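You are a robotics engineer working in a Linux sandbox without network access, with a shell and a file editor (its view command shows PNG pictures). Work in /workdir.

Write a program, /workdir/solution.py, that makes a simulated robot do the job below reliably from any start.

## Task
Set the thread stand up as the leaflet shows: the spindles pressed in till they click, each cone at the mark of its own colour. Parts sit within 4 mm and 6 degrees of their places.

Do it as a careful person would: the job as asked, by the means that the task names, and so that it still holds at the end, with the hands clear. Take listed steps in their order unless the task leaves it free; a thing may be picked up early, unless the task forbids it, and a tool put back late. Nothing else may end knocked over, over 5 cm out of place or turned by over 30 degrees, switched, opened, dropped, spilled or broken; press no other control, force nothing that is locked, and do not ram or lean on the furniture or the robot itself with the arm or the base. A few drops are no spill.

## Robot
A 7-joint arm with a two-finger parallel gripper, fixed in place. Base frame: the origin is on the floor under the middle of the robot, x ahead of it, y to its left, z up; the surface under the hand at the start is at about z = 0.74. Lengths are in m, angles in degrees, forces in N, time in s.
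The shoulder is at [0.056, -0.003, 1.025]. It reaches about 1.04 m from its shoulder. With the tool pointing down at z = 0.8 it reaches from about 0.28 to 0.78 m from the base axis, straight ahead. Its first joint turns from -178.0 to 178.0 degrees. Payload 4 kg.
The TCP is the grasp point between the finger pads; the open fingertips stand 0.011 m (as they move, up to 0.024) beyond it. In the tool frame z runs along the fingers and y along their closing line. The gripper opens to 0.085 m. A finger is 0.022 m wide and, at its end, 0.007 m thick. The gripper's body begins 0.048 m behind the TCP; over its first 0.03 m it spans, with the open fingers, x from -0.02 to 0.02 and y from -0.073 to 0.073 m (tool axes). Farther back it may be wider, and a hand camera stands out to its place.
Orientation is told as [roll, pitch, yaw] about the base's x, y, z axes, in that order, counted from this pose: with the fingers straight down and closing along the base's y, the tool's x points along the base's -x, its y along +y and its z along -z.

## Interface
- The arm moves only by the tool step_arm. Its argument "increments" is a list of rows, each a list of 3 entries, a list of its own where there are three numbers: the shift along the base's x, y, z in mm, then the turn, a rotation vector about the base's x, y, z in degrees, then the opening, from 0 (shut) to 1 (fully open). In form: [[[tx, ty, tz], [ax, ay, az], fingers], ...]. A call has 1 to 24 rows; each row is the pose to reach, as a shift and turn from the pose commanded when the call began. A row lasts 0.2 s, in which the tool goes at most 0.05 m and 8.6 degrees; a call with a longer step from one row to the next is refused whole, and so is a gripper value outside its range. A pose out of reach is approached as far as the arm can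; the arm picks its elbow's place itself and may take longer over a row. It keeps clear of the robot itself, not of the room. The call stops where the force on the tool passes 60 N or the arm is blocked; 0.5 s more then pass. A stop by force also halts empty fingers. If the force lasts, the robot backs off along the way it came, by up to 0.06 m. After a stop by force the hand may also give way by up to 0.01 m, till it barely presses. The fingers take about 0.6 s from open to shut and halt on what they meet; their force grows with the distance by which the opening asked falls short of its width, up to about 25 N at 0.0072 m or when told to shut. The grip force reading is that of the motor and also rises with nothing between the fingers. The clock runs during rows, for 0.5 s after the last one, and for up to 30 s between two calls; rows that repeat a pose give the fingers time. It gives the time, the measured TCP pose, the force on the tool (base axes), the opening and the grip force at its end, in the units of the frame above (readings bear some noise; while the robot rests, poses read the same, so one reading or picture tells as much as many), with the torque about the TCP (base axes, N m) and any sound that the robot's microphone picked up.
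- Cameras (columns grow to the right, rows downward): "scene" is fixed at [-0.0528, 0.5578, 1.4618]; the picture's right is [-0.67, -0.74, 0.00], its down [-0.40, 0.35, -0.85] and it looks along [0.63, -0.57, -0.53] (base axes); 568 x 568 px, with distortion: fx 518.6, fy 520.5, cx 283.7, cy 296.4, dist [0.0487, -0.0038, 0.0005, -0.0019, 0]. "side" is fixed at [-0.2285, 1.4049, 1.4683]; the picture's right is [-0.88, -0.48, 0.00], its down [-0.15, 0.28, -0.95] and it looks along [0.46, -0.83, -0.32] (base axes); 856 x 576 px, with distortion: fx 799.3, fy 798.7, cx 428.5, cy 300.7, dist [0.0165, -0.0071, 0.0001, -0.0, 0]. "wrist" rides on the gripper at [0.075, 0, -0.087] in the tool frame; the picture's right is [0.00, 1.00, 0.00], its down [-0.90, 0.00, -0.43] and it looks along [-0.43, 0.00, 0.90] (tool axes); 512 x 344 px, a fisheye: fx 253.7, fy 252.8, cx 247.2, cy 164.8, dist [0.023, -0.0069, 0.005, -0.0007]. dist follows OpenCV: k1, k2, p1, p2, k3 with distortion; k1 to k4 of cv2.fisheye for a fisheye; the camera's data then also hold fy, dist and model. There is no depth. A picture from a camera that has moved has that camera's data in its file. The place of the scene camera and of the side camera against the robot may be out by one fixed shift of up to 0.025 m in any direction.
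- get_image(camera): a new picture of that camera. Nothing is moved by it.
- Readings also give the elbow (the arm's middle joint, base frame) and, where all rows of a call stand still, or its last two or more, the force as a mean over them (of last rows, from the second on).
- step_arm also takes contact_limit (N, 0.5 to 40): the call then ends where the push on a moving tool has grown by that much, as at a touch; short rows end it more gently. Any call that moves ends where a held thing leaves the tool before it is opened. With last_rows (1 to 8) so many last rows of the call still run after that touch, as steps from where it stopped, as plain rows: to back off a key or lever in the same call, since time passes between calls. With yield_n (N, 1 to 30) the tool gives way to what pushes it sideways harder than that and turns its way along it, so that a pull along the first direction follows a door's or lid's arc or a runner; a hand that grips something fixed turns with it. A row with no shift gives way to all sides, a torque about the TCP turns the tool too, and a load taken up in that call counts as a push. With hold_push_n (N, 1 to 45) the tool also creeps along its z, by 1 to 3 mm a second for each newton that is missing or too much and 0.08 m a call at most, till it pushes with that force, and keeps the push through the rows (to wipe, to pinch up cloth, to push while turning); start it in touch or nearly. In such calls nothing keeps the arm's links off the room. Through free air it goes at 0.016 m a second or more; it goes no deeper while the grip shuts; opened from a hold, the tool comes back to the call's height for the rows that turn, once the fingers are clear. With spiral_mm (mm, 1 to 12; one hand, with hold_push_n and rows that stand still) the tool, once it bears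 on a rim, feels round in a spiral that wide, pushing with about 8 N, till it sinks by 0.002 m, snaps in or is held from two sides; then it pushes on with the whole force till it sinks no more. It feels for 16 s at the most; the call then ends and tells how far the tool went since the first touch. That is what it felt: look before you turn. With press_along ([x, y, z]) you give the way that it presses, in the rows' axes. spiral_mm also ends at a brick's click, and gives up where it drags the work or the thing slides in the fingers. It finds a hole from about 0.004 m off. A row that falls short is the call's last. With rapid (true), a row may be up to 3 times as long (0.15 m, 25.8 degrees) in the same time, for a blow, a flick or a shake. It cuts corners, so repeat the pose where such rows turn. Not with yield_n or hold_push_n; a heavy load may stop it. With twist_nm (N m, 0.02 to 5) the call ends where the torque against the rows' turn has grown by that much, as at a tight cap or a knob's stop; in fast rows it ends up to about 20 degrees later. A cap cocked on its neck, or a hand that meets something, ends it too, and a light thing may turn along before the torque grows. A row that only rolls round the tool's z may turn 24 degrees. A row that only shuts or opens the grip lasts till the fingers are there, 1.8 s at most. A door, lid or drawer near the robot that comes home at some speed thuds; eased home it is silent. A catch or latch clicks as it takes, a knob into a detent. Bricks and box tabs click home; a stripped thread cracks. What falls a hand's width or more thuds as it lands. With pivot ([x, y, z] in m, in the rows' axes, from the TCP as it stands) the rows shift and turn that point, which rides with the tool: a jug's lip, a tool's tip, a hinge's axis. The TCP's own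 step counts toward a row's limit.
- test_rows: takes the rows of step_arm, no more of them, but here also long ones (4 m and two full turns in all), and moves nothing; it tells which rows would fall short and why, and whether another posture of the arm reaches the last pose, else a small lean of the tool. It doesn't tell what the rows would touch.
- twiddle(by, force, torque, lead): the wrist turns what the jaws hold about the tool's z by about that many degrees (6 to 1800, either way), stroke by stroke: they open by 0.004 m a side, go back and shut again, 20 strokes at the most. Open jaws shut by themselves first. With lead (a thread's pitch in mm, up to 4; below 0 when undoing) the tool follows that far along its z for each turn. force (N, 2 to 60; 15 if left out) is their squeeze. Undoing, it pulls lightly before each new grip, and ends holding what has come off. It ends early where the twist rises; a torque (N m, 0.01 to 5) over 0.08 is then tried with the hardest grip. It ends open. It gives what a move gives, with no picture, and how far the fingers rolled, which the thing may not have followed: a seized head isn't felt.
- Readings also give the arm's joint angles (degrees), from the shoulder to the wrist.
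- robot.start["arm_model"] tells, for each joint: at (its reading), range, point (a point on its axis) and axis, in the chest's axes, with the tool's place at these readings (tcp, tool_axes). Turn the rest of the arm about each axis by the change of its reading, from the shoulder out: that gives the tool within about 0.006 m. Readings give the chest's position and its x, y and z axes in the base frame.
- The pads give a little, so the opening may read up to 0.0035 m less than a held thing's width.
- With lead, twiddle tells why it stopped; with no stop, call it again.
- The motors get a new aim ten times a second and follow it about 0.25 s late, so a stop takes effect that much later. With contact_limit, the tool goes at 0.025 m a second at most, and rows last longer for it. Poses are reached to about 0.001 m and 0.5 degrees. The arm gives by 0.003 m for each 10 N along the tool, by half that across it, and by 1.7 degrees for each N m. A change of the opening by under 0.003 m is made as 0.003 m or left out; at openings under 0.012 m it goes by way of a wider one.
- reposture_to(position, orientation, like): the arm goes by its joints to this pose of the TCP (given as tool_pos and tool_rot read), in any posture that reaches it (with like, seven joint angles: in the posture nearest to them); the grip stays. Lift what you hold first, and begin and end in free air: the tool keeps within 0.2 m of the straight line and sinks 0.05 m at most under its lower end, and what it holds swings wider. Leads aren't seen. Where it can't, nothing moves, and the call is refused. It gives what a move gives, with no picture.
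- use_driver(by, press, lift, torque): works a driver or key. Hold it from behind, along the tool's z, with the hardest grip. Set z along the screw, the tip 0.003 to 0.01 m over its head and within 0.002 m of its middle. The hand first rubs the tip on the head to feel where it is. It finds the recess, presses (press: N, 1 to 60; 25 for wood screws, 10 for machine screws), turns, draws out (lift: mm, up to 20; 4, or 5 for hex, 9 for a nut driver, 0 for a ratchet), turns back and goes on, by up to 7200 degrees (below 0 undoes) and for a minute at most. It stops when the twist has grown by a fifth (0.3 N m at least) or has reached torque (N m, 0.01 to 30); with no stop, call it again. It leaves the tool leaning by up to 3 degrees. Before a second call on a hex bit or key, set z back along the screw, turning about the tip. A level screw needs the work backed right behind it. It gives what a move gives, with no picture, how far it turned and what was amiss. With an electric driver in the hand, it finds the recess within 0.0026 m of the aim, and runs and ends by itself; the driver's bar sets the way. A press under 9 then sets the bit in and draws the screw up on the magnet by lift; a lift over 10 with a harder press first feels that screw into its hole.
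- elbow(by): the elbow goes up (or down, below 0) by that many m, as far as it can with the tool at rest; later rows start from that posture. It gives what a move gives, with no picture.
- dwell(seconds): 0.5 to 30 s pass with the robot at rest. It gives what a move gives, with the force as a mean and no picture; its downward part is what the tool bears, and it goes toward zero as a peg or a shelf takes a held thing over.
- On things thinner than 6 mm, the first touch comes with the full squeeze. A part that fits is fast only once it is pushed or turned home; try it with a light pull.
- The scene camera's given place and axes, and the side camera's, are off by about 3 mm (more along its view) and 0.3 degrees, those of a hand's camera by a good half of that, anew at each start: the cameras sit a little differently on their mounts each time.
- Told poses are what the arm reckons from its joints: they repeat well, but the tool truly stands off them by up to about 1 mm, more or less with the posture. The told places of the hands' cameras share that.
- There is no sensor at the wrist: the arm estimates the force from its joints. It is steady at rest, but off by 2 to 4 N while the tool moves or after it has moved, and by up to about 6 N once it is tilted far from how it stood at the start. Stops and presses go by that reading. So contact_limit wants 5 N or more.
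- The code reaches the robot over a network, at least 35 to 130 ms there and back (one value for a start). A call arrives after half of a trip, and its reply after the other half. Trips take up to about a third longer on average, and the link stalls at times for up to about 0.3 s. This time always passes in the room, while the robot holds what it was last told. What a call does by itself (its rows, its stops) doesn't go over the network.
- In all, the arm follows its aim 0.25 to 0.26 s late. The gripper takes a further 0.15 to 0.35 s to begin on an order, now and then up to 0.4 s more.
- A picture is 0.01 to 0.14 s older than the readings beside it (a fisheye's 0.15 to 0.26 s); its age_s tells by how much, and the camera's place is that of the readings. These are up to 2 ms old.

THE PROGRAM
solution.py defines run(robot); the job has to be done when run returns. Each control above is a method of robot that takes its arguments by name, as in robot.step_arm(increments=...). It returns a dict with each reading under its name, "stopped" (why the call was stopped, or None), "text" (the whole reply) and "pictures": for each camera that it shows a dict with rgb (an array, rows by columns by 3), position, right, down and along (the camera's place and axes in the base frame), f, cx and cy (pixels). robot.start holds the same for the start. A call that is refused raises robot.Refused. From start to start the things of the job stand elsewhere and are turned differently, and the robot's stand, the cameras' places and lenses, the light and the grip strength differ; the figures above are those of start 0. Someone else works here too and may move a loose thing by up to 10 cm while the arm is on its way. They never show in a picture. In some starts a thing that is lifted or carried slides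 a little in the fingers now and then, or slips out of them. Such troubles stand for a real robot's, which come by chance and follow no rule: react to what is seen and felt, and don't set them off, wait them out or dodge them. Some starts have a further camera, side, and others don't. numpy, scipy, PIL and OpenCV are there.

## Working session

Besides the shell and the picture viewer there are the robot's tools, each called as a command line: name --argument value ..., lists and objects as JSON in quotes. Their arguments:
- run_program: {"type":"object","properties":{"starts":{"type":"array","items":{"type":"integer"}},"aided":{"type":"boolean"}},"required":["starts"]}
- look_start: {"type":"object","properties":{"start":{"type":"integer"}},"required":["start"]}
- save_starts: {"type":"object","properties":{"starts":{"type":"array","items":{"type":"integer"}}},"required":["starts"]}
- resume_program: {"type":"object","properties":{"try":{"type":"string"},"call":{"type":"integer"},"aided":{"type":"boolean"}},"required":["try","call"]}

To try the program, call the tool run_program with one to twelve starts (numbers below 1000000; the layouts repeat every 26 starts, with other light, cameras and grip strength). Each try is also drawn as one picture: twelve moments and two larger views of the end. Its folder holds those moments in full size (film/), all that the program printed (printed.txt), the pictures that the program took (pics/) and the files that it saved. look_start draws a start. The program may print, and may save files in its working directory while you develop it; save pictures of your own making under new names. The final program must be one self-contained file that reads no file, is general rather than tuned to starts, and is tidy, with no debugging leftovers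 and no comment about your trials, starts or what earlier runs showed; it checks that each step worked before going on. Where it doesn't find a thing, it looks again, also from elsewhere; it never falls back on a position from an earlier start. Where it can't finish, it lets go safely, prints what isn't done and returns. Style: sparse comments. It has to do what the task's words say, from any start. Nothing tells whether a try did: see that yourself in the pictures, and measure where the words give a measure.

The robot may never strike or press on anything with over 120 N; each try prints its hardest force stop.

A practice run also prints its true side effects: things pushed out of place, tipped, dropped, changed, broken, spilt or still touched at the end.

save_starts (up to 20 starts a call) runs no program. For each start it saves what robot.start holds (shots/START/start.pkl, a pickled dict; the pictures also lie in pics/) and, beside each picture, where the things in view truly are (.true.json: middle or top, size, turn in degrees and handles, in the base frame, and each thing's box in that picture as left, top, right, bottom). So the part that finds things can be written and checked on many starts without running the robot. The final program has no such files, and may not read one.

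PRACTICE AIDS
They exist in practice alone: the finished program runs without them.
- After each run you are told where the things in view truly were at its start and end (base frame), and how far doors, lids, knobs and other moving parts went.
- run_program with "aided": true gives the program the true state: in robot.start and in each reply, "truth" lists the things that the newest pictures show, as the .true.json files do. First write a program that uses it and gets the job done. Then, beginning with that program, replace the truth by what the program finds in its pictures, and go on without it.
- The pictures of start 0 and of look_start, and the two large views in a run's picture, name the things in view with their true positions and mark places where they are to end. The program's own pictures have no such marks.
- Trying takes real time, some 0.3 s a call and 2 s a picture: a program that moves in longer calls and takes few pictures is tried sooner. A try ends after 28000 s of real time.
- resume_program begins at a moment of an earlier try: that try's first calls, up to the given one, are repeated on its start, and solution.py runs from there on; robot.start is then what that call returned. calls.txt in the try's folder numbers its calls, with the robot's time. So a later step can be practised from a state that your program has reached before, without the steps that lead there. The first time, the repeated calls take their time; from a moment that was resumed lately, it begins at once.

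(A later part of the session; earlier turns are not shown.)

```bash
cd /workdir && cat src/80*.py src/85*.py
```

```text
Seat = collections.namedtuple("Seat", "kind slot")
# heights of a part's foot over the table where it enters its seat and where it is home, and how far it may stand proud
Levels = collections.namedtuple("Levels", "entry home proud")
LEVELS = {"spindle": Levels(PLATE, 0.006, 0.004), "pad": Levels(0.1, PLATE, 0.015), "holder": Levels(0.1, 0.026, 0.006),
          "cone": Levels(0.1, 0.026, 0.008), "mast": Levels(SOCKET_TOP, PLATE, 0.008), "guide": Levels(0.27, 0.252, 0.005)}
SEATS = [Seat(kind, slot) for kind in LEVELS for slot in ((None,) if kind in ("mast", "guide") else range(3))]
# in whose edges a lost part is easily seen
DECOYS = {"spindle": ("spindle", "mast", "cone"), "mast": ("spindle", "cone"), "holder": ("holder",)}


def stroke(seat):
    return LEVELS[seat.kind].entry - LEVELS[seat.kind].home


class Bench:
    """What is known about the things on the table."""

    def __init__(self):
        self.base = self.leaflet = self.colours = None
        self.parts, self.racks, self.voids, self.mounted = [], [], [], {}

    def unpack(self, base, views):
        self.base, self.colours = base, mark_colours(base, views)
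        self.parts = ([Part("cone", cone_shape(colour), colour) for colour in COLOURS]
                      + [Part(kind, shape) for kind, shape in (("holder", HOLDER), ("pad", PAD)) for _ in SLOTS]
                      + [Part("guide", guide_shape(self.colours)), Part("mast", MAST)]
                      + [Part("spindle", SPINDLE) for _ in SLOTS])

    def things(self, but=None):
        """What the hand has to keep clear of; the fingertips may come nearer to the stand's plate than to the rest."""
        known = [(part.shape, part.pose) for part in self.parts if part is not but]
        known += [(BASE, self.base and self.base.shifted(-0.0025 * UP)), (LEAFLET, self.leaflet)]
        return [(shape, pose) for shape, pose in known + self.racks if pose]

    def screens(self, point, but=None, reach=0.13):
        """The parts that may hide something at this point."""
        return [(part.shape, part.pose) for part in self.parts
                if part.pose and part is not but and norm((part.middle - point)[:2]) < reach]

    def suited(self, seat):
        """The loose parts that belong in a seat."""
        return [part for part in self.parts if part.kind == seat.kind and part not in self.mounted.values()
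                and (not part.colour or part.colour == self.colours[seat.slot])]

    def describe(self, seat):
        place = f" at the {self.colours[seat.slot]} mark" if self.colours and seat.slot is not None else ""
        return seat.kind + place

    def entry(self, seat):
        """The pose of a part that is about to enter its seat."""
        spot = (SOCKET_X, 0) if seat.slot is None else (0, SLOTS[seat.slot])
        return self.base @ Pose([*spot, LEVELS[seat.kind].entry])

    def home(self, seat):
        return self.entry(seat).shifted(-stroke(seat) * UP)

    def in_line(self, part, seat):
        """Whether a part stands upright in or over its seat; the guide's weight leans the mast a little."""
        if not part.pose or part.pose.tilt > (22 if part.kind == "pad" else 10):
            return False
        if part.kind == "guide" and abs(wrap(part.pose.yaw - self.base.yaw)) > 10:
            return False
        return norm((part.pose.p - self.home(seat).p)[:2]) < (0.011 if part.kind == "guide" else 0.007)

    def seated(self, part, seat):
        return self.in_line(part, seat) and part.pose.p[2] - self.home(seat).p[2] < LEVELS[seat.kind].proud

    def move_base(self, pose):
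        change, self.base = pose @ self.base.inverse(), pose
        for part in self.mounted.values():
            part.pose = change @ part.pose

    def track_base(self, views, screens=()):
        """Measures the stand again; False if the views show that it is not where it was."""
        screens = self.screens(self.base.p, reach=0.2) + list(screens)
        for doubt, enough in ((1, 0.25), (4, 0.35)):
            fit = Fit(BASE, self.base, views, (0.002 * doubt, 0.002 * doubt, 0.0003), (0.05, 0.05, 0.5 * doubt), screens=screens)
            if fit.lengths.max(initial=0) < 250:
                return True
            if fit.support > enough:
                self.move_base(fit.pose.levelled())
                return True
        return False

    def track(self, part, guess, views, shift, tilt):
        """Measures a part near a guess, and forgets its place if it is not there."""
        fit = refit(part, guess, views, shift, tilt, self.screens(guess.p, but=part))
        sunk = max(0, TABLE - (fit.pose @ part.shape.skin)[:, 2].min())
        part.pose = fit.pose.shifted(sunk * UP) if (fit.proof if len(views) > 1 else fit.support) > 0.2 else None
        part.hint = guess @ part.shape.middle
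        return fit

    def taken(self, shape, pose, but=None):
        """Whether a thing of this shape and pose would lie within a known one or under the leaflet."""
        points = pose @ shape.skin
        behind, along, _ = self.leaflet.inverse() @ (pose @ shape.middle)
        if behind > -0.003 and abs(along) < 0.22:
            return True
        inside = np.zeros(len(points), bool)
        for other, place in self.things(but):
            if norm(place @ other.middle - pose @ shape.middle) < other.size + shape.size and other not in RACKS.values():
                inside |= other.distance(place.inverse() @ points) < (-0.001 if other is BASE else 0.004)
        return inside.mean() > 0.4

    def detect(self, views, lost, fallen=True):
        """Looks through the views for these parts, first as they usually stand, then fallen."""
        for thorough, name in itertools.product({False, fallen}, dict.fromkeys(part.name for part in lost)):
            alike = [part for part in lost if part.name == name and not part.pose]
            if not alike:
                continue
            known = [(part.shape, part.pose) for part in self.parts if part.pose and part.kind in DECOYS.get(name, ())]
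            shown = [view.beside(known) for view in views] if known else views
            tries = [(self.lifted(alike[0].shape, pose), *doubt) for pose, *doubt in guesses(alike[0], shown, thorough)]
            tries += [guess for seat in SEATS if seat.kind == alike[0].kind for guess in self.perches(seat, thorough)]
            fits = [self.try_guess(alike[0], shown, *guess) for guess in tries]
            for fit in sorted(filter(None, fits), key=lambda fit: -fit.proof):
                if alike and self.credible(alike[0], fit, 0.25 if thorough and not alike[0].colour else 0.2):
                    alike.pop().pose = fit.pose

    def perches(self, seat, thorough):
        """Guesses at a part that is in its seat or, if thorough, stuck on its way in."""
        if not thorough:
            return [(self.home(seat), 0.003, 2)]
        stances = [(share, np.eye(3)) for share in (0.3, 0.65, 1)]
        if seat.kind == "pad":
            stances += [(0.95, rot_z(toward) @ rot_y(30)) for toward in range(0, 360, 60)]
        return [(self.home(seat) @ Pose(share * stroke(seat) * UP, R), (0.003, 0.003, 0.012), 6) for share, R in stances]

    def credible(self, part, fit, least):
        """Whether a fit shows a real part; where a nearer look has found nothing, it takes more to believe it."""
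        middle = fit.pose @ part.shape.middle
        doubts = sum(name == part.name and norm(place - middle) < 0.02 for name, place in self.voids)
        floor = (fit.pose @ part.shape.skin)[:, 2].min() - TABLE
        highest = 0.28 if part.kind == "guide" else 0.11
        return fit.proof > least + 0.1 * doubts and -0.006 < floor < highest and not self.taken(part.shape, fit.pose)

    def forget(self, part):
        """Marks a part as having to be looked for, first where it was thought to be."""
        part.hint, part.pose = part.middle, None

    def on_stand(self, point):
        x, y, _ = self.base.inverse() @ point
        return BASE.distance(np.array([x, y, PLATE / 2])) < 0

    def reopen(self, seat):
        part = self.mounted.pop(seat)
        part.hint, part.pose = self.home(seat) @ part.shape.middle, None

    def lifted(self, shape, pose):
        """Raises a guess that was made for the table where the stand's plate lies under it."""
        return pose.shifted((PLATE - 0.003) * UP) if self.on_stand(pose @ shape.middle) else pose

    def try_guess(self, part, views, guess, shift, tilt):
        middle = guess @ part.shape.middle
        if self.taken(part.shape, guess):
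            return None
        near = sorted((view for view in views if view.sees(middle)[0]), key=lambda view: view.pixel_size(middle))[:4]
        return refit(part, guess, near, shift, tilt, self.screens(middle)) if len(near) > 1 else None

    def note_racks(self):
        """Spindles and mast that stand at the outset do so in racks."""
        for kind, rack in RACKS.items():
            poses = [part.pose for part in self.parts if part.kind == kind and part.pose and part.pose.tilt < 5]
            for pose in poses:
                row = max((other.p - pose.p for other in poses), key=norm)
                self.racks.append((rack, Pose(pose.p, rot_z(heading(row) + 90 if row.any() else pose.yaw))))


class Hand:
    """The arm with what it carries, moving clear of the things on the bench."""

    def __init__(self, robot, bench):
        self.arm, self.bench = Arm(robot), bench
        self.part = self.held = self.gripped = self.pivot = self.grip_gap = None

    def balls(self):
        balls = hand_balls(round(self.arm.gap, 3))
        return np.vstack([balls, skin_balls(self.part.shape, self.held, 0.003)]) if self.part else balls

    def room(self, tool):
        return clearance(self.balls(), [tool], self.bench.things())

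    def load(self):
        return [(self.part.shape, self.arm.tool @ self.held)] if self.part else []

    def persist(self, move):
        """Makes a move; if it is stopped for a lost grip that turns out to hold, goes on."""
        for _ in range(4):
            if move():
                return True
            if not self.part or "left the tool" not in self.arm.stopped:
                break
            self.arm.move(self.arm.aim)
            self.look()
        return False

    def move(self, goal, **options):
        return self.persist(lambda: self.arm.move(goal, **options))

    def lower(self, height, force=6):
        """Goes straight down until something is felt; tells how far short it ended."""
        for _ in range(2):
            self.move(self.arm.aim.at_height(height), contact_limit=force)
            if self.arm.tool.p[2] - height < 0.0045:
                break
        return self.arm.tool.p[2] - height

    def go(self, goal, joints=None):
        """Takes a clear way to a pose in free air; tells whether it got there."""
        arm = self.arm
        joints = posture([goal], arm.joints)[1] if joints is None else joints
        if joints is None or self.room(goal) < 0.003:
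            return False
        for _ in range(2):
            path = route(arm.aim, arm.joints, goal, joints, self.balls(), self.bench.things())
            if path and all(self.leg(*stop) for stop in path):
                return True
            if not path or arm.stopped:
                break
        return False

    def go_above(self, tool, height):
        """Goes to a height over a pose, in a posture from which the hand can come straight down."""
        above = tool.shifted(height * UP)
        return self.go(above, posture([above, tool], self.arm.joints)[1])

    def leg(self, goal, joints):
        """One stretch of a way, straight in the joints; a long one is taken in halves."""
        arm = self.arm
        span = np.abs(joints - arm.joints).max()
        if span < 20 and norm(goal.p - arm.aim.p) < 0.09:
            return self.move(goal, step=0.025)
        if span < 70 and self.persist(lambda: arm.swing(goal, joints)):
            return True
        if span < 70 and arm.stopped:
            return False
        if span < 12:
            return self.move(goal, step=0.025)
        halfway = (arm.joints + joints) / 2
        nearer = self.leg(tool_at(halfway), halfway) and np.abs(joints - arm.joints).max() < 0.8 * span
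        return nearer and self.leg(goal, joints)

    def look(self):
        """Takes a picture, and checks in it how a carried part sits in the fingers."""
        view = self.arm.look()
        if self.part and not self.see_load(view):
            part, self.part = self.part, None
            part.hint = (self.arm.tool @ self.held) @ part.shape.middle
            self.arm.fingers(GRIPS[part.kind].opening)
            raise Setback(f"the {part.name} slipped from the fingers")
        return view

    def see_load(self, view):
        """Measures how the carried part has slid or swung; False if it is no longer between the fingers."""
        if self.arm.gap < 0.004:
            return False
        shape = {"pad": PINCHED_PAD, "mast": HELD_MAST}.get(self.part.kind, self.part.shape)
        closing, last = view.tool.R @ EY, view.tool @ self.held
        between = view.tool @ [(x, 0, fingertip(view.gap) - z) for x in (-0.009, 0, 0.009) for z in np.arange(0, 0.036, 0.003)]

        def fit_from(held, doubt, swing):
            pose = view.tool @ held
            axes = np.column_stack([np.cross(closing, pose.axis), closing, pose.axis])
            fit = Fit(shape, pose, [view], (0.0008 * doubt, 0.0004, 0.004 * doubt), (0.4, swing, 0.01), axes, view.tool @ self.pivot)
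            fit.support *= shape.distance(fit.pose.inverse() @ between).min() < 0.002
            return fit

        fit = fit_from(self.gripped, 1, 0.5 if shape is HELD_MAST else 2.5)
        slid = [self.gripped @ Pose(by * UP) for by in ((0, -0.015, -0.03, 0.015) if self.part.rod else (0,))]
        if fit.support < 0.3:
            swung = [Pose(self.pivot, rot_y(a)) @ held.shifted(-self.pivot) for held in slid for a in range(-60, 61, 15)]
            others, margin = [fit_from(held, 3, 7) for held in swung + [self.held]], 0.1
        else:
            others, margin = [fit] + [fit_from(held, 1, 2) for held in slid], 0.045
        other = max(others, key=lambda fit: fit.support - 0.003 * angle(fit.pose.axis, last.axis))
        if other.support > max(0.2, fit.support + margin):
            fit, self.gripped = other, view.tool.inverse() @ other.pose
        if fit.support > 0.15:
            self.held = view.tool.inverse() @ fit.pose
        return fit.support > 0.15 or (self.part.kind != "pad" and abs(self.arm.gap - self.grip_gap) < 0.003)

    def peek(self, tool):
        """A picture from beside a tool pose, to give depth to the one taken from the pose itself."""
        side, back = tool.R @ EY, -rot_z(azimuth(tool.p)) @ EX
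        for (z, x), way in itertools.product(((0.025, 0), (0, 0), (0.025, 0.04)), (1, -1)):
            goal = tool.shifted(way * 0.04 * side + z * UP + x * back)
            if self.room(goal) > 0.012 and self.go(goal):
                return [self.look()]
        return []

    def pinch(self, width):
        """Gives felt a light squeeze, to just this width."""
        for _ in range(3):
            self.arm.fingers(width + 0.008)
            self.arm.fingers(width)
            if abs(self.arm.gap - width) < 0.0012:
                return

    def take(self, part, grasp):
        """Shuts the fingers on a part that stands between them."""
        grip, point = GRIPS[part.kind], grasp.height * UP
        if part.kind == "pad":
            self.pinch(grip.width)
        else:
            self.arm.fingers(0)
        if not 0.7 * grip.width < self.arm.gap < 1.3 * grip.width:
            self.arm.fingers(grip.opening)
            raise Setback(f"the fingers missed the {part.name}")
        seen = self.arm.tool.inverse() @ (grasp.pose @ point)
        self.held = self.gripped = grasp.held.shifted((seen - grasp.held @ point) * (1, 0, 1))
        self.part, self.pivot, self.grip_gap, part.pose = part, self.held @ point, self.arm.gap, None

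    def lift(self, height):
        """Raises what was just taken; on the stand gently, so that a part that is fast does not take the stand along."""
        start, name = self.arm.aim, self.part.name
        gently = dict(contact_limit=8) if self.bench.on_stand((start @ self.held).p) else {}
        if not self.move(start.shifted(height * UP), step=0.015, **gently) and self.arm.stopped:
            self.move(start)
            self.release()
            raise Setback(f"the {name} does not come free")
        self.look()

    def release(self, rise=0.0):
        """Lets go and draws straight up."""
        part, self.part = self.part, None
        part.pose = self.arm.tool @ self.held
        self.arm.fingers(GRIPS[part.kind].opening)
        self.arm.move(self.arm.aim.shifted(headroom(part.shape, part.pose, self.arm.tool, rise) * UP), step=0.02)

    def withdraw(self):
        """Draws straight up into free air."""
        if self.arm.tool.p[2] < TABLE + 0.32:
            goals = [self.arm.aim.shifted(rise * UP) for rise in (0.04, 0.07, 0.11)]
            self.arm.move(next((goal for goal in goals if self.room(goal) > 0.015), goals[-1]), step=0.02)

    def press(self, point, forces):
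        """Presses straight down on a point with the shut fingertips, with one force after the other till it clicks."""
        arm = self.arm
        tools = [aimed_at(point, azimuth(point) + turned, 0, fingertip(0) + 0.03) for turned in (25, 70, 115, -25)]
        tool = min(tools, key=lambda tool: posture([tool, tool.shifted(-0.04 * UP)], arm.joints)[0])
        if not self.go(tool):
            raise Setback("there is no way to press from above")
        arm.fingers(0)
        self.lower(tool.p[2] - 0.032)
        for force in forces:
            if not arm.clicked:
                arm.move(arm.aim, rest=8, hold_push_n=force)
        arm.move(tool.shifted(0.01 * UP))
        arm.fingers(0.04)

    def drag(self, tool, shift):
        """Bears lightly on what lies under the shut fingertips at this pose, and draws it along."""
        arm = self.arm
        arm.fingers(0)
        if self.go_above(tool, 0.04) and self.lower(tool.p[2] - 0.005) < 0.015:
            arm.move(arm.aim.shifted(shift), step=0.004, hold_push_n=6, press_along=[0, 0, -1])
```

```bash
cd /workdir && cat src/90*.py; cat dev/debug.py
```

```text
HOVER = 0.025


class Job:
    def __init__(self, robot):
        self.bench = Bench()
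        self.hand = Hand(robot, self.bench)
        self.arm, self.hitches, self.misses = self.hand.arm, (Setback, robot.Refused), 0

    def lost(self):
        return [part for part in self.bench.parts if not part.pose and part is not self.hand.part]

    def look_from(self, tools):
        return [self.hand.look() for tool in tools if self.hand.go(tool)]

    def survey(self, radius):
        """Pictures of the whole table from above."""
        if not self.bench.base and self.arm.tool.p[2] < TABLE + 0.32:
            self.arm.move(self.arm.aim.at_height(TABLE + 0.34))
        bearings = sorted((-62, -42, -22, 0, 20, 40), reverse=azimuth(self.arm.tool.p) > -10)
        return self.look_from([Pose(SHOULDER + rot_z(b) @ [radius, 0, 0], tool_rotation(b + 15, 12)).at_height(TABLE + 0.33)
                               for b in bearings])

    def look_over(self, place):
        """Nearer pictures of one patch of the table."""
        point, views = np.array([*place[:2], TABLE]), []
        distances = (0.34,) if any(part.kind == "mast" for part in self.lost()) else (0.21, 0.27, 0.34)
        for aside, lean in ((-0.06, 15), (0, 0), (0.06, 15)):
            spot = point + rot_z(azimuth(point)) @ [0, aside, 0]
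            tools = (aimed_at(spot, azimuth(point) + 20, lean + more, d) for d in distances for more in (0, 15, 30, -15))
            if any(self.hand.go(tool) for tool in tools):
                views.append(self.hand.look())
        return views

    def find_stand(self):
        """Finds the stand, wherever it is now, and gives the pictures taken for that."""
        views, bench = [], self.bench
        for radius in (0.46, 0.36, 0.54):
            views += self.survey(radius)
            if views and not bench.base:
                self.arm.lens.whiten(views)
            if bench.base and bench.track_base(views, self.hand.load()):
                return views
            base = find_base(views, self.hand.load())
            if base and not bench.base:
                bench.unpack(base, views)
            if base:
                bench.move_base(base)
                return views
        raise Missing("the stand is nowhere to be seen")

    def calibrate(self, views):
        """Finds the camera's true seat on the hand from how the stand looks in these views."""
        fit = Fit(BASE, self.bench.base, views, (0.004, 0.004, 0.0005), (0.1, 0.1, 1), lens=self.arm.lens, rounds=4)
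        self.bench.move_base(fit.pose.levelled())
        for view in views:
            view.refresh()

    def get_bearings(self):
        bench = self.bench
        self.arm.fingers(FULL_GAP)
        views = self.find_stand()
        self.calibrate(views)
        bench.leaflet = find_leaflet(bench.base, views)
        bench.detect(views, self.lost(), fallen=False)
        hole = bench.base @ (PLATE * UP)
        stances = (20, 0, 0.16), (20, 35, 0.1), (20, 0, 0.08), (95, 10, 0.08), (170, -25, 0.09), (170, 0, 0.15)
        near = self.look_from([aimed_at(hole, azimuth(hole) + turned, lean, distance) for turned, lean, distance in stances])
        self.calibrate(views + near)
        for part in bench.parts:
            part.pose = None
        bench.detect(views + near[:1], self.lost())
        for part in self.lost():
            with contextlib.suppress(Setback):
                self.search(part)
        bench.note_racks()

    def search(self, part):
        """Looks for a lost part or its like: where it was last, then over the whole table, then patch by patch."""
        if part.pose:
            return
        self.arm.fingers(FULL_GAP)
        patches = [np.array([x, y]) for y in np.arange(-0.55 - 0.1 * (self.misses % 2), 0.5, 0.2) for x in (0.3, 0.48, 0.68)]
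        if part.hint is None:
            part.hint = next((other.middle for other in self.bench.parts if other.kind == part.kind and other.pose), None)
        if part.hint is not None:
            patches = [part.hint, None] + sorted(patches, key=lambda patch: norm(patch - part.hint[:2]))
        for place in patches + [None]:
            views = self.find_stand() if place is None else self.look_over(place)
            self.bench.detect(views, self.lost())
            if part.pose:
                return
            if place is not None and place is part.hint:
                self.bench.voids.append((part.name, place))
        self.misses += 1
        raise Missing(f"the {part.name} is nowhere to be seen")

    def plan_grasp(self, part, seat, rise):
        """A grasp that leads straight to the seat or, failing that, to a spot where the part can be taken anew."""
        bench, things = self.bench, self.bench.things(but=part)
        sequels = (lambda held: placement(part, held, bench.home(seat), stroke(seat) + HOVER, things)[0],
                   lambda held: parking(part, held, bench.base, things)[0])
        # the racks are known only roughly, so at need the hand feels its way down beside them
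        for obstacles, onward in itertools.product((things, [thing for thing in things if thing not in bench.racks]), sequels):
            grasp = choose_grasp(part, rise, obstacles, onward)
            if grasp:
                return grasp
        part.cramped += 1
        free_to_slide = not bench.in_line(part, seat) and (part.pose.tilt > 45 or not part.rod)
        way = part.cramped > 1 and free_to_slide and way_out(part, things)
        if way:
            self.hand.drag(*way)
        bench.forget(part)
        raise Setback(f"the {part.name} cannot be gripped where it is")

    def sight(self, part, grasp, views, shift, tilt):
        """Measures a part again; gives the grasp moved along with it."""
        before = part.pose
        fit = self.bench.track(part, before, views, shift, tilt)
        unseen = not part.pose or (fit.by_view[-1] < 0.08 and fit.lengths[-1] > 60)
        if unseen or (part.rod and self.bench.taken(part.shape, part.pose, but=part)):
            part.pose = None
            self.bench.voids.append((part.name, part.hint))
            raise Setback(f"the {part.name} is not where it was seen")
        return grasp._replace(pose=part.pose @ before.inverse() @ grasp.pose)

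    def pick(self, part, seat):
        hand, arm = self.hand, self.arm
        arm.fingers(GRIPS[part.kind].opening)
        rise = self.bench.entry(seat).p[2] + HOVER - part.pose.p[2] if self.bench.in_line(part, seat) else 0
        for _ in range(4):
            planned = self.plan_grasp(part, seat, rise)
            tool = planned.pose @ planned.held.inverse()
            lift = headroom(part.shape, planned.pose, tool, rise) * UP
            views = hand.peek(tool.shifted(lift))
            if not hand.go_above(tool, lift[2]):
                part.shunned.append(tool)
                self.bench.forget(part)
                raise Setback(f"there is no way to the {part.name}")
            views.append(hand.look())
            grasp = self.sight(part, planned, views, 0.004, 3 if part.pose.tilt < 10 else 6)
            change = planned.pose.inverse() @ grasp.pose
            if norm(change @ part.shape.middle - part.shape.middle) < 0.006 and norm(rotvec(change.R)) < 0.1:
                break
        tool = grasp.pose @ grasp.held.inverse()
        hand.move(tool.shifted(lift))
        part.shunned.append(tool)
        lying = part.pose.tilt > 45
        short = hand.lower(tool.p[2] - 0.004 * (lying and part.rod), 8)
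        if arm.tool.p[2] - tool.p[2] > (0.009 if lying else 0.004):
            raise Setback(f"the way down to the {part.name} is blocked")
        if lying and (arm.stopped or short > 0.002):
            hand.move(arm.aim.shifted(0.002 * UP))
        grasp = self.sight(part, grasp, views + [hand.look()], 0.0015, 1.5)
        tool = grasp.pose @ grasp.held.inverse()
        amiss = (tool.p - arm.tool.p) * (1, 1, part.kind == "pad")
        if norm(amiss) > 0.0012:
            hand.move(arm.aim.shifted(amiss))
        hand.take(part, grasp)
        hand.lift(lift[2])
        part.shunned.pop()

    def park(self):
        """Sets the carried part down on the bare table."""
        hand, part = self.hand, self.hand.part
        _, tool = parking(part, hand.held, self.bench.base, self.bench.things())
        if not hand.go_above(tool, 0.04):
            raise Setback(f"there is no way to set the {part.name} down")
        hand.look()
        hand.lower(tool.p[2] - 0.003)
        hand.release()
        if part.kind == "guide":
            self.bench.forget(part)

    def insert(self, seat):
        """Brings the carried part over its seat and lowers it in; False if it needs a new grip for that."""
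        hand, arm, bench, depth = self.hand, self.arm, self.bench, stroke(seat)

        def tool(height):
            return tool_for(hand.held, bench.entry(seat).shifted(height * UP), spin)

        for _ in range(5):
            _, way = placement(hand.part, hand.held, bench.home(seat), depth + HOVER, bench.things())
            if not way:
                return False
            (spin, drop), views = way, []
            if not hand.go_above(tool(drop - depth), HOVER + depth - drop):
                raise Setback(f"there is no way to the place of the {bench.describe(seat)}")
            for height in (0.006, 0.004):
                views.append(hand.look())
                if not bench.track_base(views, hand.load()):
                    self.find_stand()
                    break
                if norm(rotvec(tool(0).R @ arm.tool.R.T)) > 0.12:
                    break
                hand.move(tool(height), step=0.01)
            else:
                top, bottom = tool(0).p[2], tool(drop - depth).p[2]
                if self.thread(top, bottom) if seat.kind == "pad" else self.sink(seat, bottom):
                    return True
                hand.move(arm.aim.at_height(tool(HOVER).p[2]), step=0.015)
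        raise Setback(f"the {bench.describe(seat)} does not go in")

    def thread(self, top, bottom):
        """Works a pad onto its spindle; one that bears on the tip tilts in the fingers, away from where it has to go."""
        hand, arm = self.hand, self.arm
        pad = arm.tool @ hand.held
        for depth in (0.003, 0.005, 0.008, 0.013):
            aside = -0.0008 * unit(pad.axis * (1, 1, 0)) * (pad.tilt > 6 and depth < 0.01)
            hand.move(arm.aim.shifted(aside).at_height(top - depth), step=0.002)
            hand.look()
            pad = arm.tool @ hand.held
            if pad.tilt > 22:
                return False
        if pad.p[2] > self.bench.base.p[2] + LEVELS["pad"].entry - 0.007:
            return False
        hand.lower(bottom, 10)
        return True

    def sink(self, seat, height):
        """Lowers a part from the mouth of its seat, feeling for the way in if it bears on the rim."""
        hand, arm = self.hand, self.arm
        arm.clicked = False
        if seat.kind in ("mast", "guide"):
            return self.peck(height)
        if hand.lower(height - 0.002) > 0.007:
            arm.feel_down(10, 4)
            if hand.lower(height - 0.002) > 0.007 and not arm.clicked:
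                return False
        if seat.kind == "spindle" and not arm.clicked:
            arm.move(arm.aim.shifted(-0.008 * UP), contact_limit=20)
        return True

    def peck(self, height):
        """Tries spots around the aim one by one, as the mast would only swing along with a rubbing search."""
        hand, mouth = self.hand, self.arm.aim
        for spot in [mouth] + [mouth.shifted(rot_z(toward) @ [0.002, 0, 0]) for toward in (0, 180, 90, 270)]:
            if spot is not mouth:
                hand.move(self.arm.aim.at_height(mouth.p[2]))
                hand.move(spot)
            if hand.lower(height - 0.003) < 0.014:
                return True
        return False

    def measure(self, part, seat):
        """Looks how a part that was let go sits in its seat; twice if need be, as it may still be sliding down."""
        bench, left = self.bench, part.pose
        if part.kind == "spindle" and self.arm.clicked:
            part.pose = bench.home(seat)
            return
        for _ in range(2):
            views = [self.hand.look()] + self.hand.peek(self.arm.aim)
            bench.track_base(views)
            bench.track(part, Pose(bench.home(seat).p, align(left.axis, UP) @ left.R), views, 0.002, 2)
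            if not part.pose:
                bench.track(part, left, views, 0.008, 8)
            if bench.seated(part, seat):
                return

    def mount(self, part, seat):
        hand, arm, bench = self.hand, self.arm, self.bench
        arm.clicked = False
        if not bench.seated(part, seat):
            self.pick(part, seat)
            if not self.insert(seat):
                self.park()
                return
            hand.release(stroke(seat) + HOVER)
            self.measure(part, seat)
        if bench.in_line(part, seat):
            top = part.pose @ (part.shape.height * UP)
            if part.kind == "spindle" and not arm.clicked:
                hand.press(top, (20, 32, 45))
                self.measure(part, seat)
                if not arm.clicked and part.tries < 3:
                    raise Setback(f"the {bench.describe(seat)} did not click")
            elif part.kind == "guide" and not bench.seated(part, seat):
                hand.press(top, (12,))
                self.measure(part, seat)
        if not bench.seated(part, seat):
            raise Setback(f"the {bench.describe(seat)} does not sit right")
        bench.mounted[seat] = part

    def open_seats(self):
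        return [seat for seat in SEATS if seat not in self.bench.mounted]

    def urgency(self, part, seat):
        """First what is in its seat or has fallen on the stand, then what gave least trouble, the nearest part to the farthest seat."""
        bench = self.bench
        return (not bench.in_line(part, seat), part.tries - 3 * bench.on_stand(part.middle),
                round(norm(part.pose.p - bench.base.p), 3), -norm(part.pose.p - bench.home(seat).p))

    def mount_next(self, kind):
        bench = self.bench
        if self.hand.part:
            self.park()
        for part in self.lost():
            if part.kind == kind:
                self.search(part)
        pairs = [(part, seat) for seat in self.open_seats() if seat.kind == kind for part in bench.suited(seat)]
        part, seat = min(pairs, key=lambda pair: self.urgency(*pair))
        part.tries += 1
        self.mount(part, seat)

    def inspect(self):
        """Looks at the finished stand from the front, and reopens the seats whose parts are not in them."""
        bench = self.bench
        self.arm.fingers(FULL_GAP)
        spots = [bench.base @ [0, y, 0.15] for y in (-0.06, 0.06, 0)]
        views = self.look_from([aimed_at(spot, azimuth(spot) + 15, 35, 0.24) for spot in spots])
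        bench.track_base(views)
        for seat in SEATS:
            if views and seat.kind in ("cone", "guide"):
                part = bench.mounted[seat]
                bench.track(part, part.pose, views, 0.002, 2)
                if not bench.seated(part, seat):
                    bench.reopen(seat)
        if Seat("guide", None) not in bench.mounted:
            bench.reopen(Seat("mast", None))

    def assemble(self):
        """Takes the leaflet's steps in order, trying each again after a setback."""
        self.get_bearings()
        spare = collections.Counter({kind: 14 for kind in LEVELS})
        while self.open_seats():
            kind = self.open_seats()[0].kind
            spare[kind] -= 1
            try:
                self.mount_next(kind)
            except self.hitches as hitch:
                spare[kind] -= 6 * isinstance(hitch, Missing)
                if spare[kind] <= 0:
                    raise
                print(f"Trying again: {hitch}.")
                self.hand.withdraw()
            if not self.open_seats():
                self.inspect()
            if spare[kind] < 0:
                return

    def let_go(self):
        """Sets down what is still carried and takes the hand clear."""
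        with contextlib.suppress(*self.hitches):
            self.hand.withdraw()
            if self.hand.part:
                self.park()
        if self.hand.part:
            self.hand.lower(TABLE + 0.02)
            self.hand.release()
        self.hand.withdraw()


def run(robot):
    job = Job(robot)
    try:
        job.assemble()
    except job.hitches as hitch:
        print(f"Giving up: {hitch}.")
    job.let_go()
    undone = [job.bench.describe(seat) for seat in job.open_seats()]
    print("Not done: " + ", ".join(undone) + "." if undone else "The thread stand is set up.")


# ---- debug wrapper ----
import pickle, sys, time, traceback
_NAMES={'spool spindle':'spindle','felt pad':'pad','cone holder':'holder','guide mast':'mast','thread guide':'guide','pink thread cone':'pink cone','teal thread cone':'teal cone','yellow thread cone':'yellow cone'}
class _D: cap=1300; truth=[]; n=0; calls=0; job=None; clock=0; log=None; short=[]
def _f(v,k=1000,d=1): return ','.join(f'{x*k:.{d}f}' for x in np.atleast_1d(v))
def _log(*a): print(*a,file=_D.log)
def _mid(part,pose): return pose@(np.array([-0.0285,0,0.012]) if part.kind=='guide' else part.shape.middle)
def _err(part,pose):
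    if pose is None: return 'None'
    T=[t for t in _D.truth if _NAMES.get(t['name'])==part.name]; m=_mid(part,pose)
    s=f'at {_f(m)} tilt {pose.tilt:.1f}'+(f' yaw {pose.yaw:.1f}' if not part.round else '')+(f' head {heading(pose.axis):.0f}' if pose.tilt>10 else '')
    if not T: return s
    t=min(T,key=lambda t:norm(np.array(t['centre'])-m))
    return s+f" ERR {_f(m-t['centre'])} truetilt {t.get('tilt')}"+(f" trueyaw {t['yaw']+90}" if not part.round else '')
def _wrap(cls,name,after=None,before=None):
    old=getattr(cls,name)
    def new(self,*a,**k):
        if before: before(self,*a,**k)
        r=old(self,*a,**k)
        if after: after(self,r,*a,**k)
        return r
    setattr(cls,name,new)
class _Robot:
    def __init__(s,r): s.r=r; s.start=r.start; s.Refused=r.Refused
    def __getattr__(s,n):
        f=getattr(s.r,n)
        def call(**k):
            _D.calls+=1
            if _D.clock>_D.cap: raise KeyboardInterrupt
            try: L=f(**k)
            except s.r.Refused as e: _log('      REFUSED',n,str(e)[:200]); raise
            if n=='get_image':
                T=L.get('truth') or []; _D.truth=[t for t in (T['things'] if isinstance(T,dict) else T) if 'centre' in t]
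            else:
                _D.clock=L['clock']; o={a:b for a,b in k.items() if a not in('increments','position','orientation','like')}
                ex={a:b for a,b in L.items() if a in('heard','the tool went since the first touch') or 'out of reach' in a}
                _log(f"      #{_D.calls} t{L['clock']:.0f} {n[:4]} {_f(L['tool_pos'])} r {_f(L['tool_rot'],1,0)} F {_f(L['ft_force'],1,0)} gap {L['finger_gap']*1e3:.1f}",o or '',ex or '',(L['stopped'] or '')[:70],('dq '+_f(np.abs(np.array(L['joint angles'])-k['like']).max(),1,0)) if 'like' in k else '')
            return L
        return call
def _pp(p): return None if p is None else (p.p,p.R)
def _saw(arm,v):
    _D.n+=1; J=_D.job; B=J.bench; H=J.hand
    d=dict(v.shot); d.update(tool_pos=v.tool.p,tool_R=v.tool.R,gap=v.gap,truth=_D.truth,mount=arm.lens.mount.copy(),balance=arm.lens.balance,J=arm.joints,base=_pp(B.base),leaflet=_pp(B.leaflet),
        parts=[(p.kind,p.colour,_pp(p.pose)) for p in B.parts],mounted={tuple(s):B.parts.index(p) for s,p in B.mounted.items()},held=H.part and (B.parts.index(H.part),_pp(H.held),_pp(H.gripped),(H.gripped.inverse()@H.pivot)[2]))
    pickle.dump(d,open(f'v{_D.n:03d}.pkl','wb')); _log(f'    pic v{_D.n:03d} #{_D.calls}')
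_wrap(Arm,'look',_saw)
_wrap(Bench,'track',lambda s,f,part,*a:_log('  track',part.name,f'proof {f.proof:.2f} by',_f(f.by_view,1,2),'len',_f(f.lengths,1,0),_err(part,f.pose),'' if part.pose else 'LOST'))
_wrap(Bench,'track_base',lambda s,r,*a:_log('  base',r,_f(s.base.p),f'{s.base.yaw:.2f}',f'sup {_D.fit.support:.2f} len',_f(_D.fit.lengths,1,0)))
_wrap(Job,'thread',lambda s,r,t,b:_log(' thread',r,f'short {(s.arm.tool.p[2]-b)*1e3:.1f}'),lambda s,t,b:_log(' sink from base',_f(s.bench.base.p)))
_wrap(Fit,'__init__',lambda s,*a,**k:setattr(_D,'fit',s))
_wrap(Bench,'detect',lambda s,r,views,lost,fallen=True:fallen and [_log('  detect',p.name,_err(p,p.pose)) for p in lost])
_wrap(Hand,'see_load',lambda s,r,v:_log('  load',r,f'sup {_D.fit.support:.2f}','foot moved',_f(s.held.p-s.gripped.p),_err(s.part,v.tool@s.held),'foot',_f((v.tool@s.held).p)))
_wrap(Hand,'go',lambda s,r,goal,*a:r or _log('  go failed',_f(goal.p),f'room {s.room(goal)*1e3:.0f}'))
_wrap(Job,'calibrate',lambda s,r,v:_log('calib',len(v),_f(s.arm.lens.mount),'base',_f(s.bench.base.p),f'{s.bench.base.yaw:.2f} sup {_D.fit.support:.2f}',s.bench.leaflet and _f(s.bench.leaflet.p)))
_wrap(Job,'plan_grasp',lambda s,g,part,*a:_log(' plan',part.name,'lean',g.lean,'h',g.height,_err(part,part.pose)))
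_wrap(Job,'mount',lambda s,r,part,seat:_log(' done',seat,seat in s.bench.mounted,'clicked',s.arm.clicked),lambda s,part,seat:_log('== mount',part.name,tuple(seat),'try',part.tries,'t',_D.clock,'call',_D.calls))
_wrap(Job,'sink',lambda s,r,seat,h:_log(' sink',r,f'short {(s.arm.tool.p[2]-h)*1e3:.1f}'),lambda s,seat,h:_log(' sink from entry',_f(s.bench.entry(seat).p)))
for _n in ('park','search','inspect','let_go'): _wrap(Job,_n,None,lambda s,*a,_n=_n:(_log('==',_n,*[p.name for p in a],'call',_D.calls),_D.short.append(_n) if _n in('park','search') else 0))
_wrap(Hand,'press',None,lambda s,*a:(_log(' press'),_D.short.append('press')))
_wrap(Arm,'feel_down',None,lambda s,*a:_D.short.append('spiral'))
_wrap(Job,'__init__',lambda s,*a:setattr(_D,'job',s))
Setback.__init__=lambda s,m:(Exception.__init__(s,m),_log('!! SETBACK',m,'call',_D.calls))[0]
_run=run
def run(robot):
    _D.log=open('log.txt','w',buffering=1); t0=time.process_time()
    try: _run(_Robot(robot))
    except (Exception,KeyboardInterrupt): traceback.print_exc(file=_D.log); print(traceback.format_exc()[-600:])
    print('t',_D.clock,'pics',_D.n,'cpu',round(time.process_time()-t0),dict(collections.Counter(_D.short)))

def _resumed(job,r):
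    B=job.bench
    if job.arm.robot.start['clock']>5:
        for seat in SEATS:
            for p in B.suited(seat):
                if B.seated(p,seat): B.mounted[seat]=p; break
        B.racks=[r for r in B.racks if BASE.distance(B.base.inverse()@r[1].p)>0.01]
        _log('resumed with',[tuple(s) for s in B.mounted])
_wrap(Job,'get_bearings',_resumed)
_wrap(Hand,'drag',None,lambda s,tool,shift:(_log(' drag',_f(tool.p),_f(shift)),_D.short.append('drag')))
```

```bash
cd /workdir && cp -r src /tmp/src_before_backdrop && cat dev/edit.py dev/lib.py && cat dev/t63.py && cat dev/t48.py && cat dev/x_drop.py && ls /tmp/r1.pk /tmp/r2.pk; ls runs | tail -60
```

```text
def edit(p,*pairs):
    p='/workdir/'+p; s=open(p).read()
    for a,b in pairs:
        assert s.count(a)==1,(p,a,s.count(a))
        s=s.replace(a,b)
    open(p,'w').write(s)
import glob,pickle,sys,os,time
for _f in sorted(glob.glob('/workdir/src/*.py')): exec(compile(open(_f).read(),_f,'exec'))
np.set_printoptions(precision=2,suppress=True,linewidth=170)
def rpy(r): return Rotation.from_euler('xyz',r,degrees=True).as_matrix()@TOOL_DOWN
def loadv(f,lens):
    p=pickle.load(open(f,'rb')); v=View(p,lens,Pose(p['tool_pos'],rpy(p['tool_rot'])),p.get('gap',0.085)); v.name=os.path.basename(f)[:-4]; v.truth=[t for t in (p.get('truth') or []) if 'centre' in t]; return v
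def startv(i,lens):
    s=pickle.load(open(f'/workdir/shots/{i}/start.pkl','rb')); return View(s['pictures']['wrist'],lens,Pose(s['tool_pos'],rpy(s['tool_rot'])),s['finger_gap'])
def img(v,sc=1): 
    return cv2.resize(np.clip(v.rgb/v.level*170,0,255).astype(np.uint8)[...,::-1].copy(),None,fx=sc,fy=sc,interpolation=cv2.INTER_CUBIC)
def grid(ims,nc,f='/workdir/v/a.png'):
    H=max(i.shape[0] for i in ims); W=max(i.shape[1] for i in ims)
    ims=[cv2.copyMakeBorder(i,0,H-i.shape[0],0,W-i.shape[1],0) for i in ims]
    while len(ims)%nc: ims.append(np.zeros_like(ims[0]))
    cv2.imwrite(f,np.vstack([np.hstack(ims[r:r+nc]) for r in range(0,len(ims),nc)]))
def draw(v,items,sc=2,crop=None,screens=()):
    im=img(v,sc); U=[]
    for sh,po in items:
        P,uv,ac,ln,pa=outline(sh,po,v,screens); U.append(uv)
        for q,p in zip(uv,pa): cv2.circle(im,tuple(np.round(((q+0.5)*sc-0.5)*16).astype(int)),12,(255,0,0) if p=='crease' else (0,255,0),-1,cv2.LINE_AA,4)
    if crop:
        U=np.vstack(U); c=((U.min(0)+U.max(0))/2*sc).astype(int) if len(U) else np.array([256,172])*sc; w,h=crop
        x=int(np.clip(c[0]-w//2,0,im.shape[1]-w)); y=int(np.clip(c[1]-h//2,0,im.shape[0]-h)); im=im[y:y+h,x:x+w].copy()
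    cv2.putText(im,getattr(v,'name',''),(3,14),0,0.5,(0,0,255),1)
    return im
def lens_for(st):
    L=Lens(); d=pickle.load(open('/workdir/dev/lens.pk','rb'))[st]; L.mount,L.balance=d[0].copy(),d[1].copy(); return L,Pose(*d[2])
NAMES={'spool spindle':'spindle','felt pad':'pad','cone holder':'holder','guide mast':'mast','thread guide':'guide','pink thread cone':'cone','teal thread cone':'cone','yellow thread cone':'cone'}
HEIGHT=dict(spindle=.094,pad=.006,holder=.045,mast=.25,guide=.024,cone=.108)
def tpose(t):
    k=NAMES[t['name']]; R=rot_z(t.get('yaw',0)+90); p=np.array(t['centre'],float)-[0,0,HEIGHT[k]/2]
    if k=='guide': p=p+R@[0.0285,0,0]
    return Pose(p,R)
STARTS=(0,1,2,3,4,5,9,14)
KINDS=['spindle']*3+['pad']*3+['holder']*3+['cone']*3+['mast','guide']
def grasp_cases(kind,sts=STARTS,tags='abc'):
    for st in sts:
        L,b=lens_for(st)
        for f in sorted(glob.glob(f'/workdir/runs/007_start{st}/??_?c.pkl')):
            n=int(os.path.basename(f)[:2])
            if KINDS[n]!=kind: continue
            V=[loadv(f[:-5]+t+'.pkl',L) for t in tags]; c=loadv(f,L); 
            T=[t for t in c.truth if NAMES.get(t['name'])==kind]
            if not T: continue
            t=min(T,key=lambda t:norm(np.array(t['centre'])[:2]-c.tool.p[:2]))
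            if t.get('tilt',0)>3: continue
            for v in V: v.name=f'{st}/'+v.name
            yield [t['name'].split()[0] if kind=='cone' else 'pink',tpose(t),V,L]
_S={'base':BASE,'spindle':SPINDLE,'pad':PAD,'holder':HOLDER,'mast':MAST,'guide':guide_shape(COLOURS),**{c:cone_shape(c) for c in COLOURS}}
def make(kind,col='pink'): return _S[col if kind=='cone' else kind]
def _P(x): return None if x is None else Pose(*x)
def rv(run,n,lens=None):
    """view n of a run made with dev/debug.py"""
    d=pickle.load(open(f'/workdir/runs/{run}/v{n:03d}.pkl','rb'))
    if lens is None: lens=Lens(); lens.mount,lens.balance=d['mount'].copy(),d['balance'].copy()
    v=View(d,lens,Pose(d['tool_pos'],d['tool_R']),d['gap']); v.name=f'v{n:03d}'; v.truth=d['truth']; return v
def bench_of(v):
    d=v.shot; B=Bench(); B.base,B.leaflet,B.colours=_P(d['base']),_P(d['leaflet']),COLOURS
    for k,c,p in d['parts']: P=Part(k,make(k,c),c); P.pose=_P(p); B.parts.append(P)
    B.mounted={Seat(*s):B.parts[i] for s,i in d['mounted'].items()}; return B
def items_of(v):
    B=bench_of(v); it=B.things(); h=v.shot['held']
    if h: it.append((B.parts[h[0]].shape,v.tool@_P(h[1])))
    return it
exec(open('/workdir/dev/lib.py').read())
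import re
from multiprocessing import Pool
DN={'spool spindle':'spindle','guide mast':'mast'}
def episodes(run):
    pics=[]; ins=False
    for l in open(f'/workdir/runs/{run}/log.txt'):
        if l.startswith('=='): pics=[]; ins=l.startswith('== search')
        m=re.match(r' +pic v(\d+)',l)
        if m: pics.append(int(m[1]))
        m=re.match(r'  detect (\w+)',l)
        if m and ins and pics:
            if m[1] in('spindle','mast'): yield run,m[1],tuple(pics)
            pics=[]
def one(a):
    run,kind,ns=a; V=[rv(run,n) for n in ns]; B=bench_of(V[0]); L=[p for p in B.parts if not p.pose and p.kind==kind]
    if not L: return a,None
    p=L[0]; T=[t for v in V for t in v.truth if DN.get(t['name'])==kind]; out=[]; t0=time.time()
    known=[(q.shape,q.pose) for q in B.parts if q.pose and q.kind in DECOYS[kind]]; shown=[v.beside(known) for v in V]
    for th in (False,True):
        tries=[(B.lifted(p.shape,pose),*d) for pose,*d in guesses(p,shown,th)]+[g for s in SEATS if s.kind==kind for g in B.perches(s,th)]
        for f in filter(None,[B.try_guess(p,shown,*g) for g in tries]):
            if B.credible(p,f,0.12):
                m=f.pose@p.shape.middle; out.append((th,min([norm(m-t['centre']) for t in T]+[1]),f.proof,f.pose.tilt,m,f.pose.p,f.pose.R,f.by_view))
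    return a,out,time.time()-t0
if __name__=='__main__':
    E=[]
    for pat in sys.argv[2:]:
        for r in sorted(glob.glob('/workdir/runs/'+pat)):
            if os.path.exists(r+'/log.txt'): E+=list(episodes(os.path.basename(r)))[:14]
    print(len(E),flush=True); R=[]
    with Pool(2) as P:
        for r in P.imap(one,E):
            if r[1] is None: continue
            R.append(r); a,o,t=r
            def best(f): 
                c=[x for x in o if f(x)]; x=max(c,key=lambda x:x[2]) if c else None
                return f'{x[2]:.2f}/{x[3]:3.0f}' if x else '   -    '
            print(a[0],a[1][0],a[2][0],len(a[2]),'true',best(lambda x:x[1]<.012),'F1',best(lambda x:x[1]>=.012 and not x[0]),'F2',best(lambda x:x[1]>=.012 and x[0]),f'{t:.0f}s',flush=True)
    pickle.dump(R,open(sys.argv[1],'wb'))
exec(open('/workdir/dev/lib.py').read())
import re
from multiprocessing import Pool
DN={'spool spindle':'spindle','felt pad':'pad','cone holder':'holder','guide mast':'mast','thread guide':'guide','pink thread cone':'pink cone','teal thread cone':'teal cone','yellow thread cone':'yellow cone'}
def one(run):
    L=open(f'/workdir/runs/{run}/log.txt').read().split('\n'); pics=[]; cal=[]
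    for l in L:
        m=re.match(r' +pic v(\d+)',l)
        if m: pics.append(int(m[1]))
        if l.startswith('calib'): cal.append(len(pics))
        if len(cal)==2: break
    ref=rv(run,cal[1]+1); V=[rv(run,n,ref.lens) for n in range(1,cal[0]+2)]; B0=bench_of(ref); B=Bench(); B.unpack(B0.base,V); B.leaflet=B0.leaflet
    t0=time.time(); B.detect(V,list(B.parts)); B.note_racks(); s=f'{run} {time.time()-t0:.0f}s'; T=[t for v in V for t in v.truth]; worst=0
    for p in B.parts:
        if not p.pose: s+=f' MISSING {p.name}'; continue
        m=p.pose@(np.array([-0.0285,0,0.012]) if p.kind=='guide' else p.shape.middle); e=min(norm(m-t['centre']) for t in T if DN.get(t['name'])==p.name)*1e3; worst=max(worst,e)
        if e>6: s+=f' OFF {p.name} {e:.0f}'
    s+=f' worst {worst:.1f} |'; t0=time.time()
    for seat in SEATS:
        P=[p for p in B.suited(seat) if p.pose]
        if not P: continue
        p=min(P,key=lambda p:norm(p.pose.p-B.base.p)); th=B.things(but=p)
        g=choose_grasp(p,0,th,lambda held: placement(p,held,B.home(seat),stroke(seat)+HOVER,th)[0]); tag=''
        if not g: g=choose_grasp(p,0,th,lambda held: parking(p,held,B.base,th)[0]); tag='P'
        s+=f" {p.kind[0]}{'L' if p.pose.tilt>20 else ''}{g.lean if g else 'X'}{tag}"+('' if not g or g.height==GRIPS[p.kind].heights[0] else f'h{g.height}')
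        p.pose=B.home(seat); B.mounted[seat]=p
    return s+f' {time.time()-t0:.0f}s'
if __name__=='__main__':
    runs=sorted(os.path.basename(r) for pat in sys.argv[1:] for r in glob.glob('/workdir/runs/'+pat))
    with Pool(2) as P:
        for s in P.imap(one,runs): print(s,flush=True)

_D.cap=2600; _leg=Hand.leg; _DROPS=['spindle','pad','holder','cone','mast','guide']; _skip={}
def _dleg(s,goal,joints):
    if s.part and s.part.kind in _DROPS and norm((goal.p-s.arm.aim.p)[:2])>0.08:
        rng=np.random.default_rng(int(abs(s.arm.tool.p.sum())*1e5)); k=s.part.kind
        _skip[k]=_skip.get(k,rng.integers(1,4) if k not in('mast','guide') else 1)-1
        if _skip[k]<=0:
            _DROPS.remove(k); q=s.arm.joints+rng.uniform(.1,.9)*(joints-s.arm.joints); _leg(s,tool_at(q),q)
            _log('!! TEST DROP',k,_f(s.arm.tool.p)); _D.short.append('testdrop'); s.arm.fingers(GRIPS[k].width+.012); s.arm.fingers(0); s.look()
    return _leg(s,goal,joints)
Hand.leg=_dleg
/tmp/r1.pk
/tmp/r2.pk
014_start18
014_start32
014_start34
014_start40
014_start7
015_start11
015_start13
015_start16
015_start19
015_start21
016_start11
016_start16
016_start19
016_start21
017_start11
018_start2
018_start22
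018_start23
018_start24
018_start25
018_start3
018_start4
018_start5
019_start5
020_start5
021_start5
022_start5
023_start104
023_start105
023_start110
023_start112
023_start113
023_start115
023_start117
023_start119
023_start120
023_start123
023_start124
023_start125
024_start132
024_start133
024_start134
024_start135
024_start137
024_start140
024_start142
024_start144
024_start147
024_start148
024_start152
024_start153
025_start200
025_start201
025_start202
025_start203
025_start204
025_start205
025_start206
025_start207
026_start203
```

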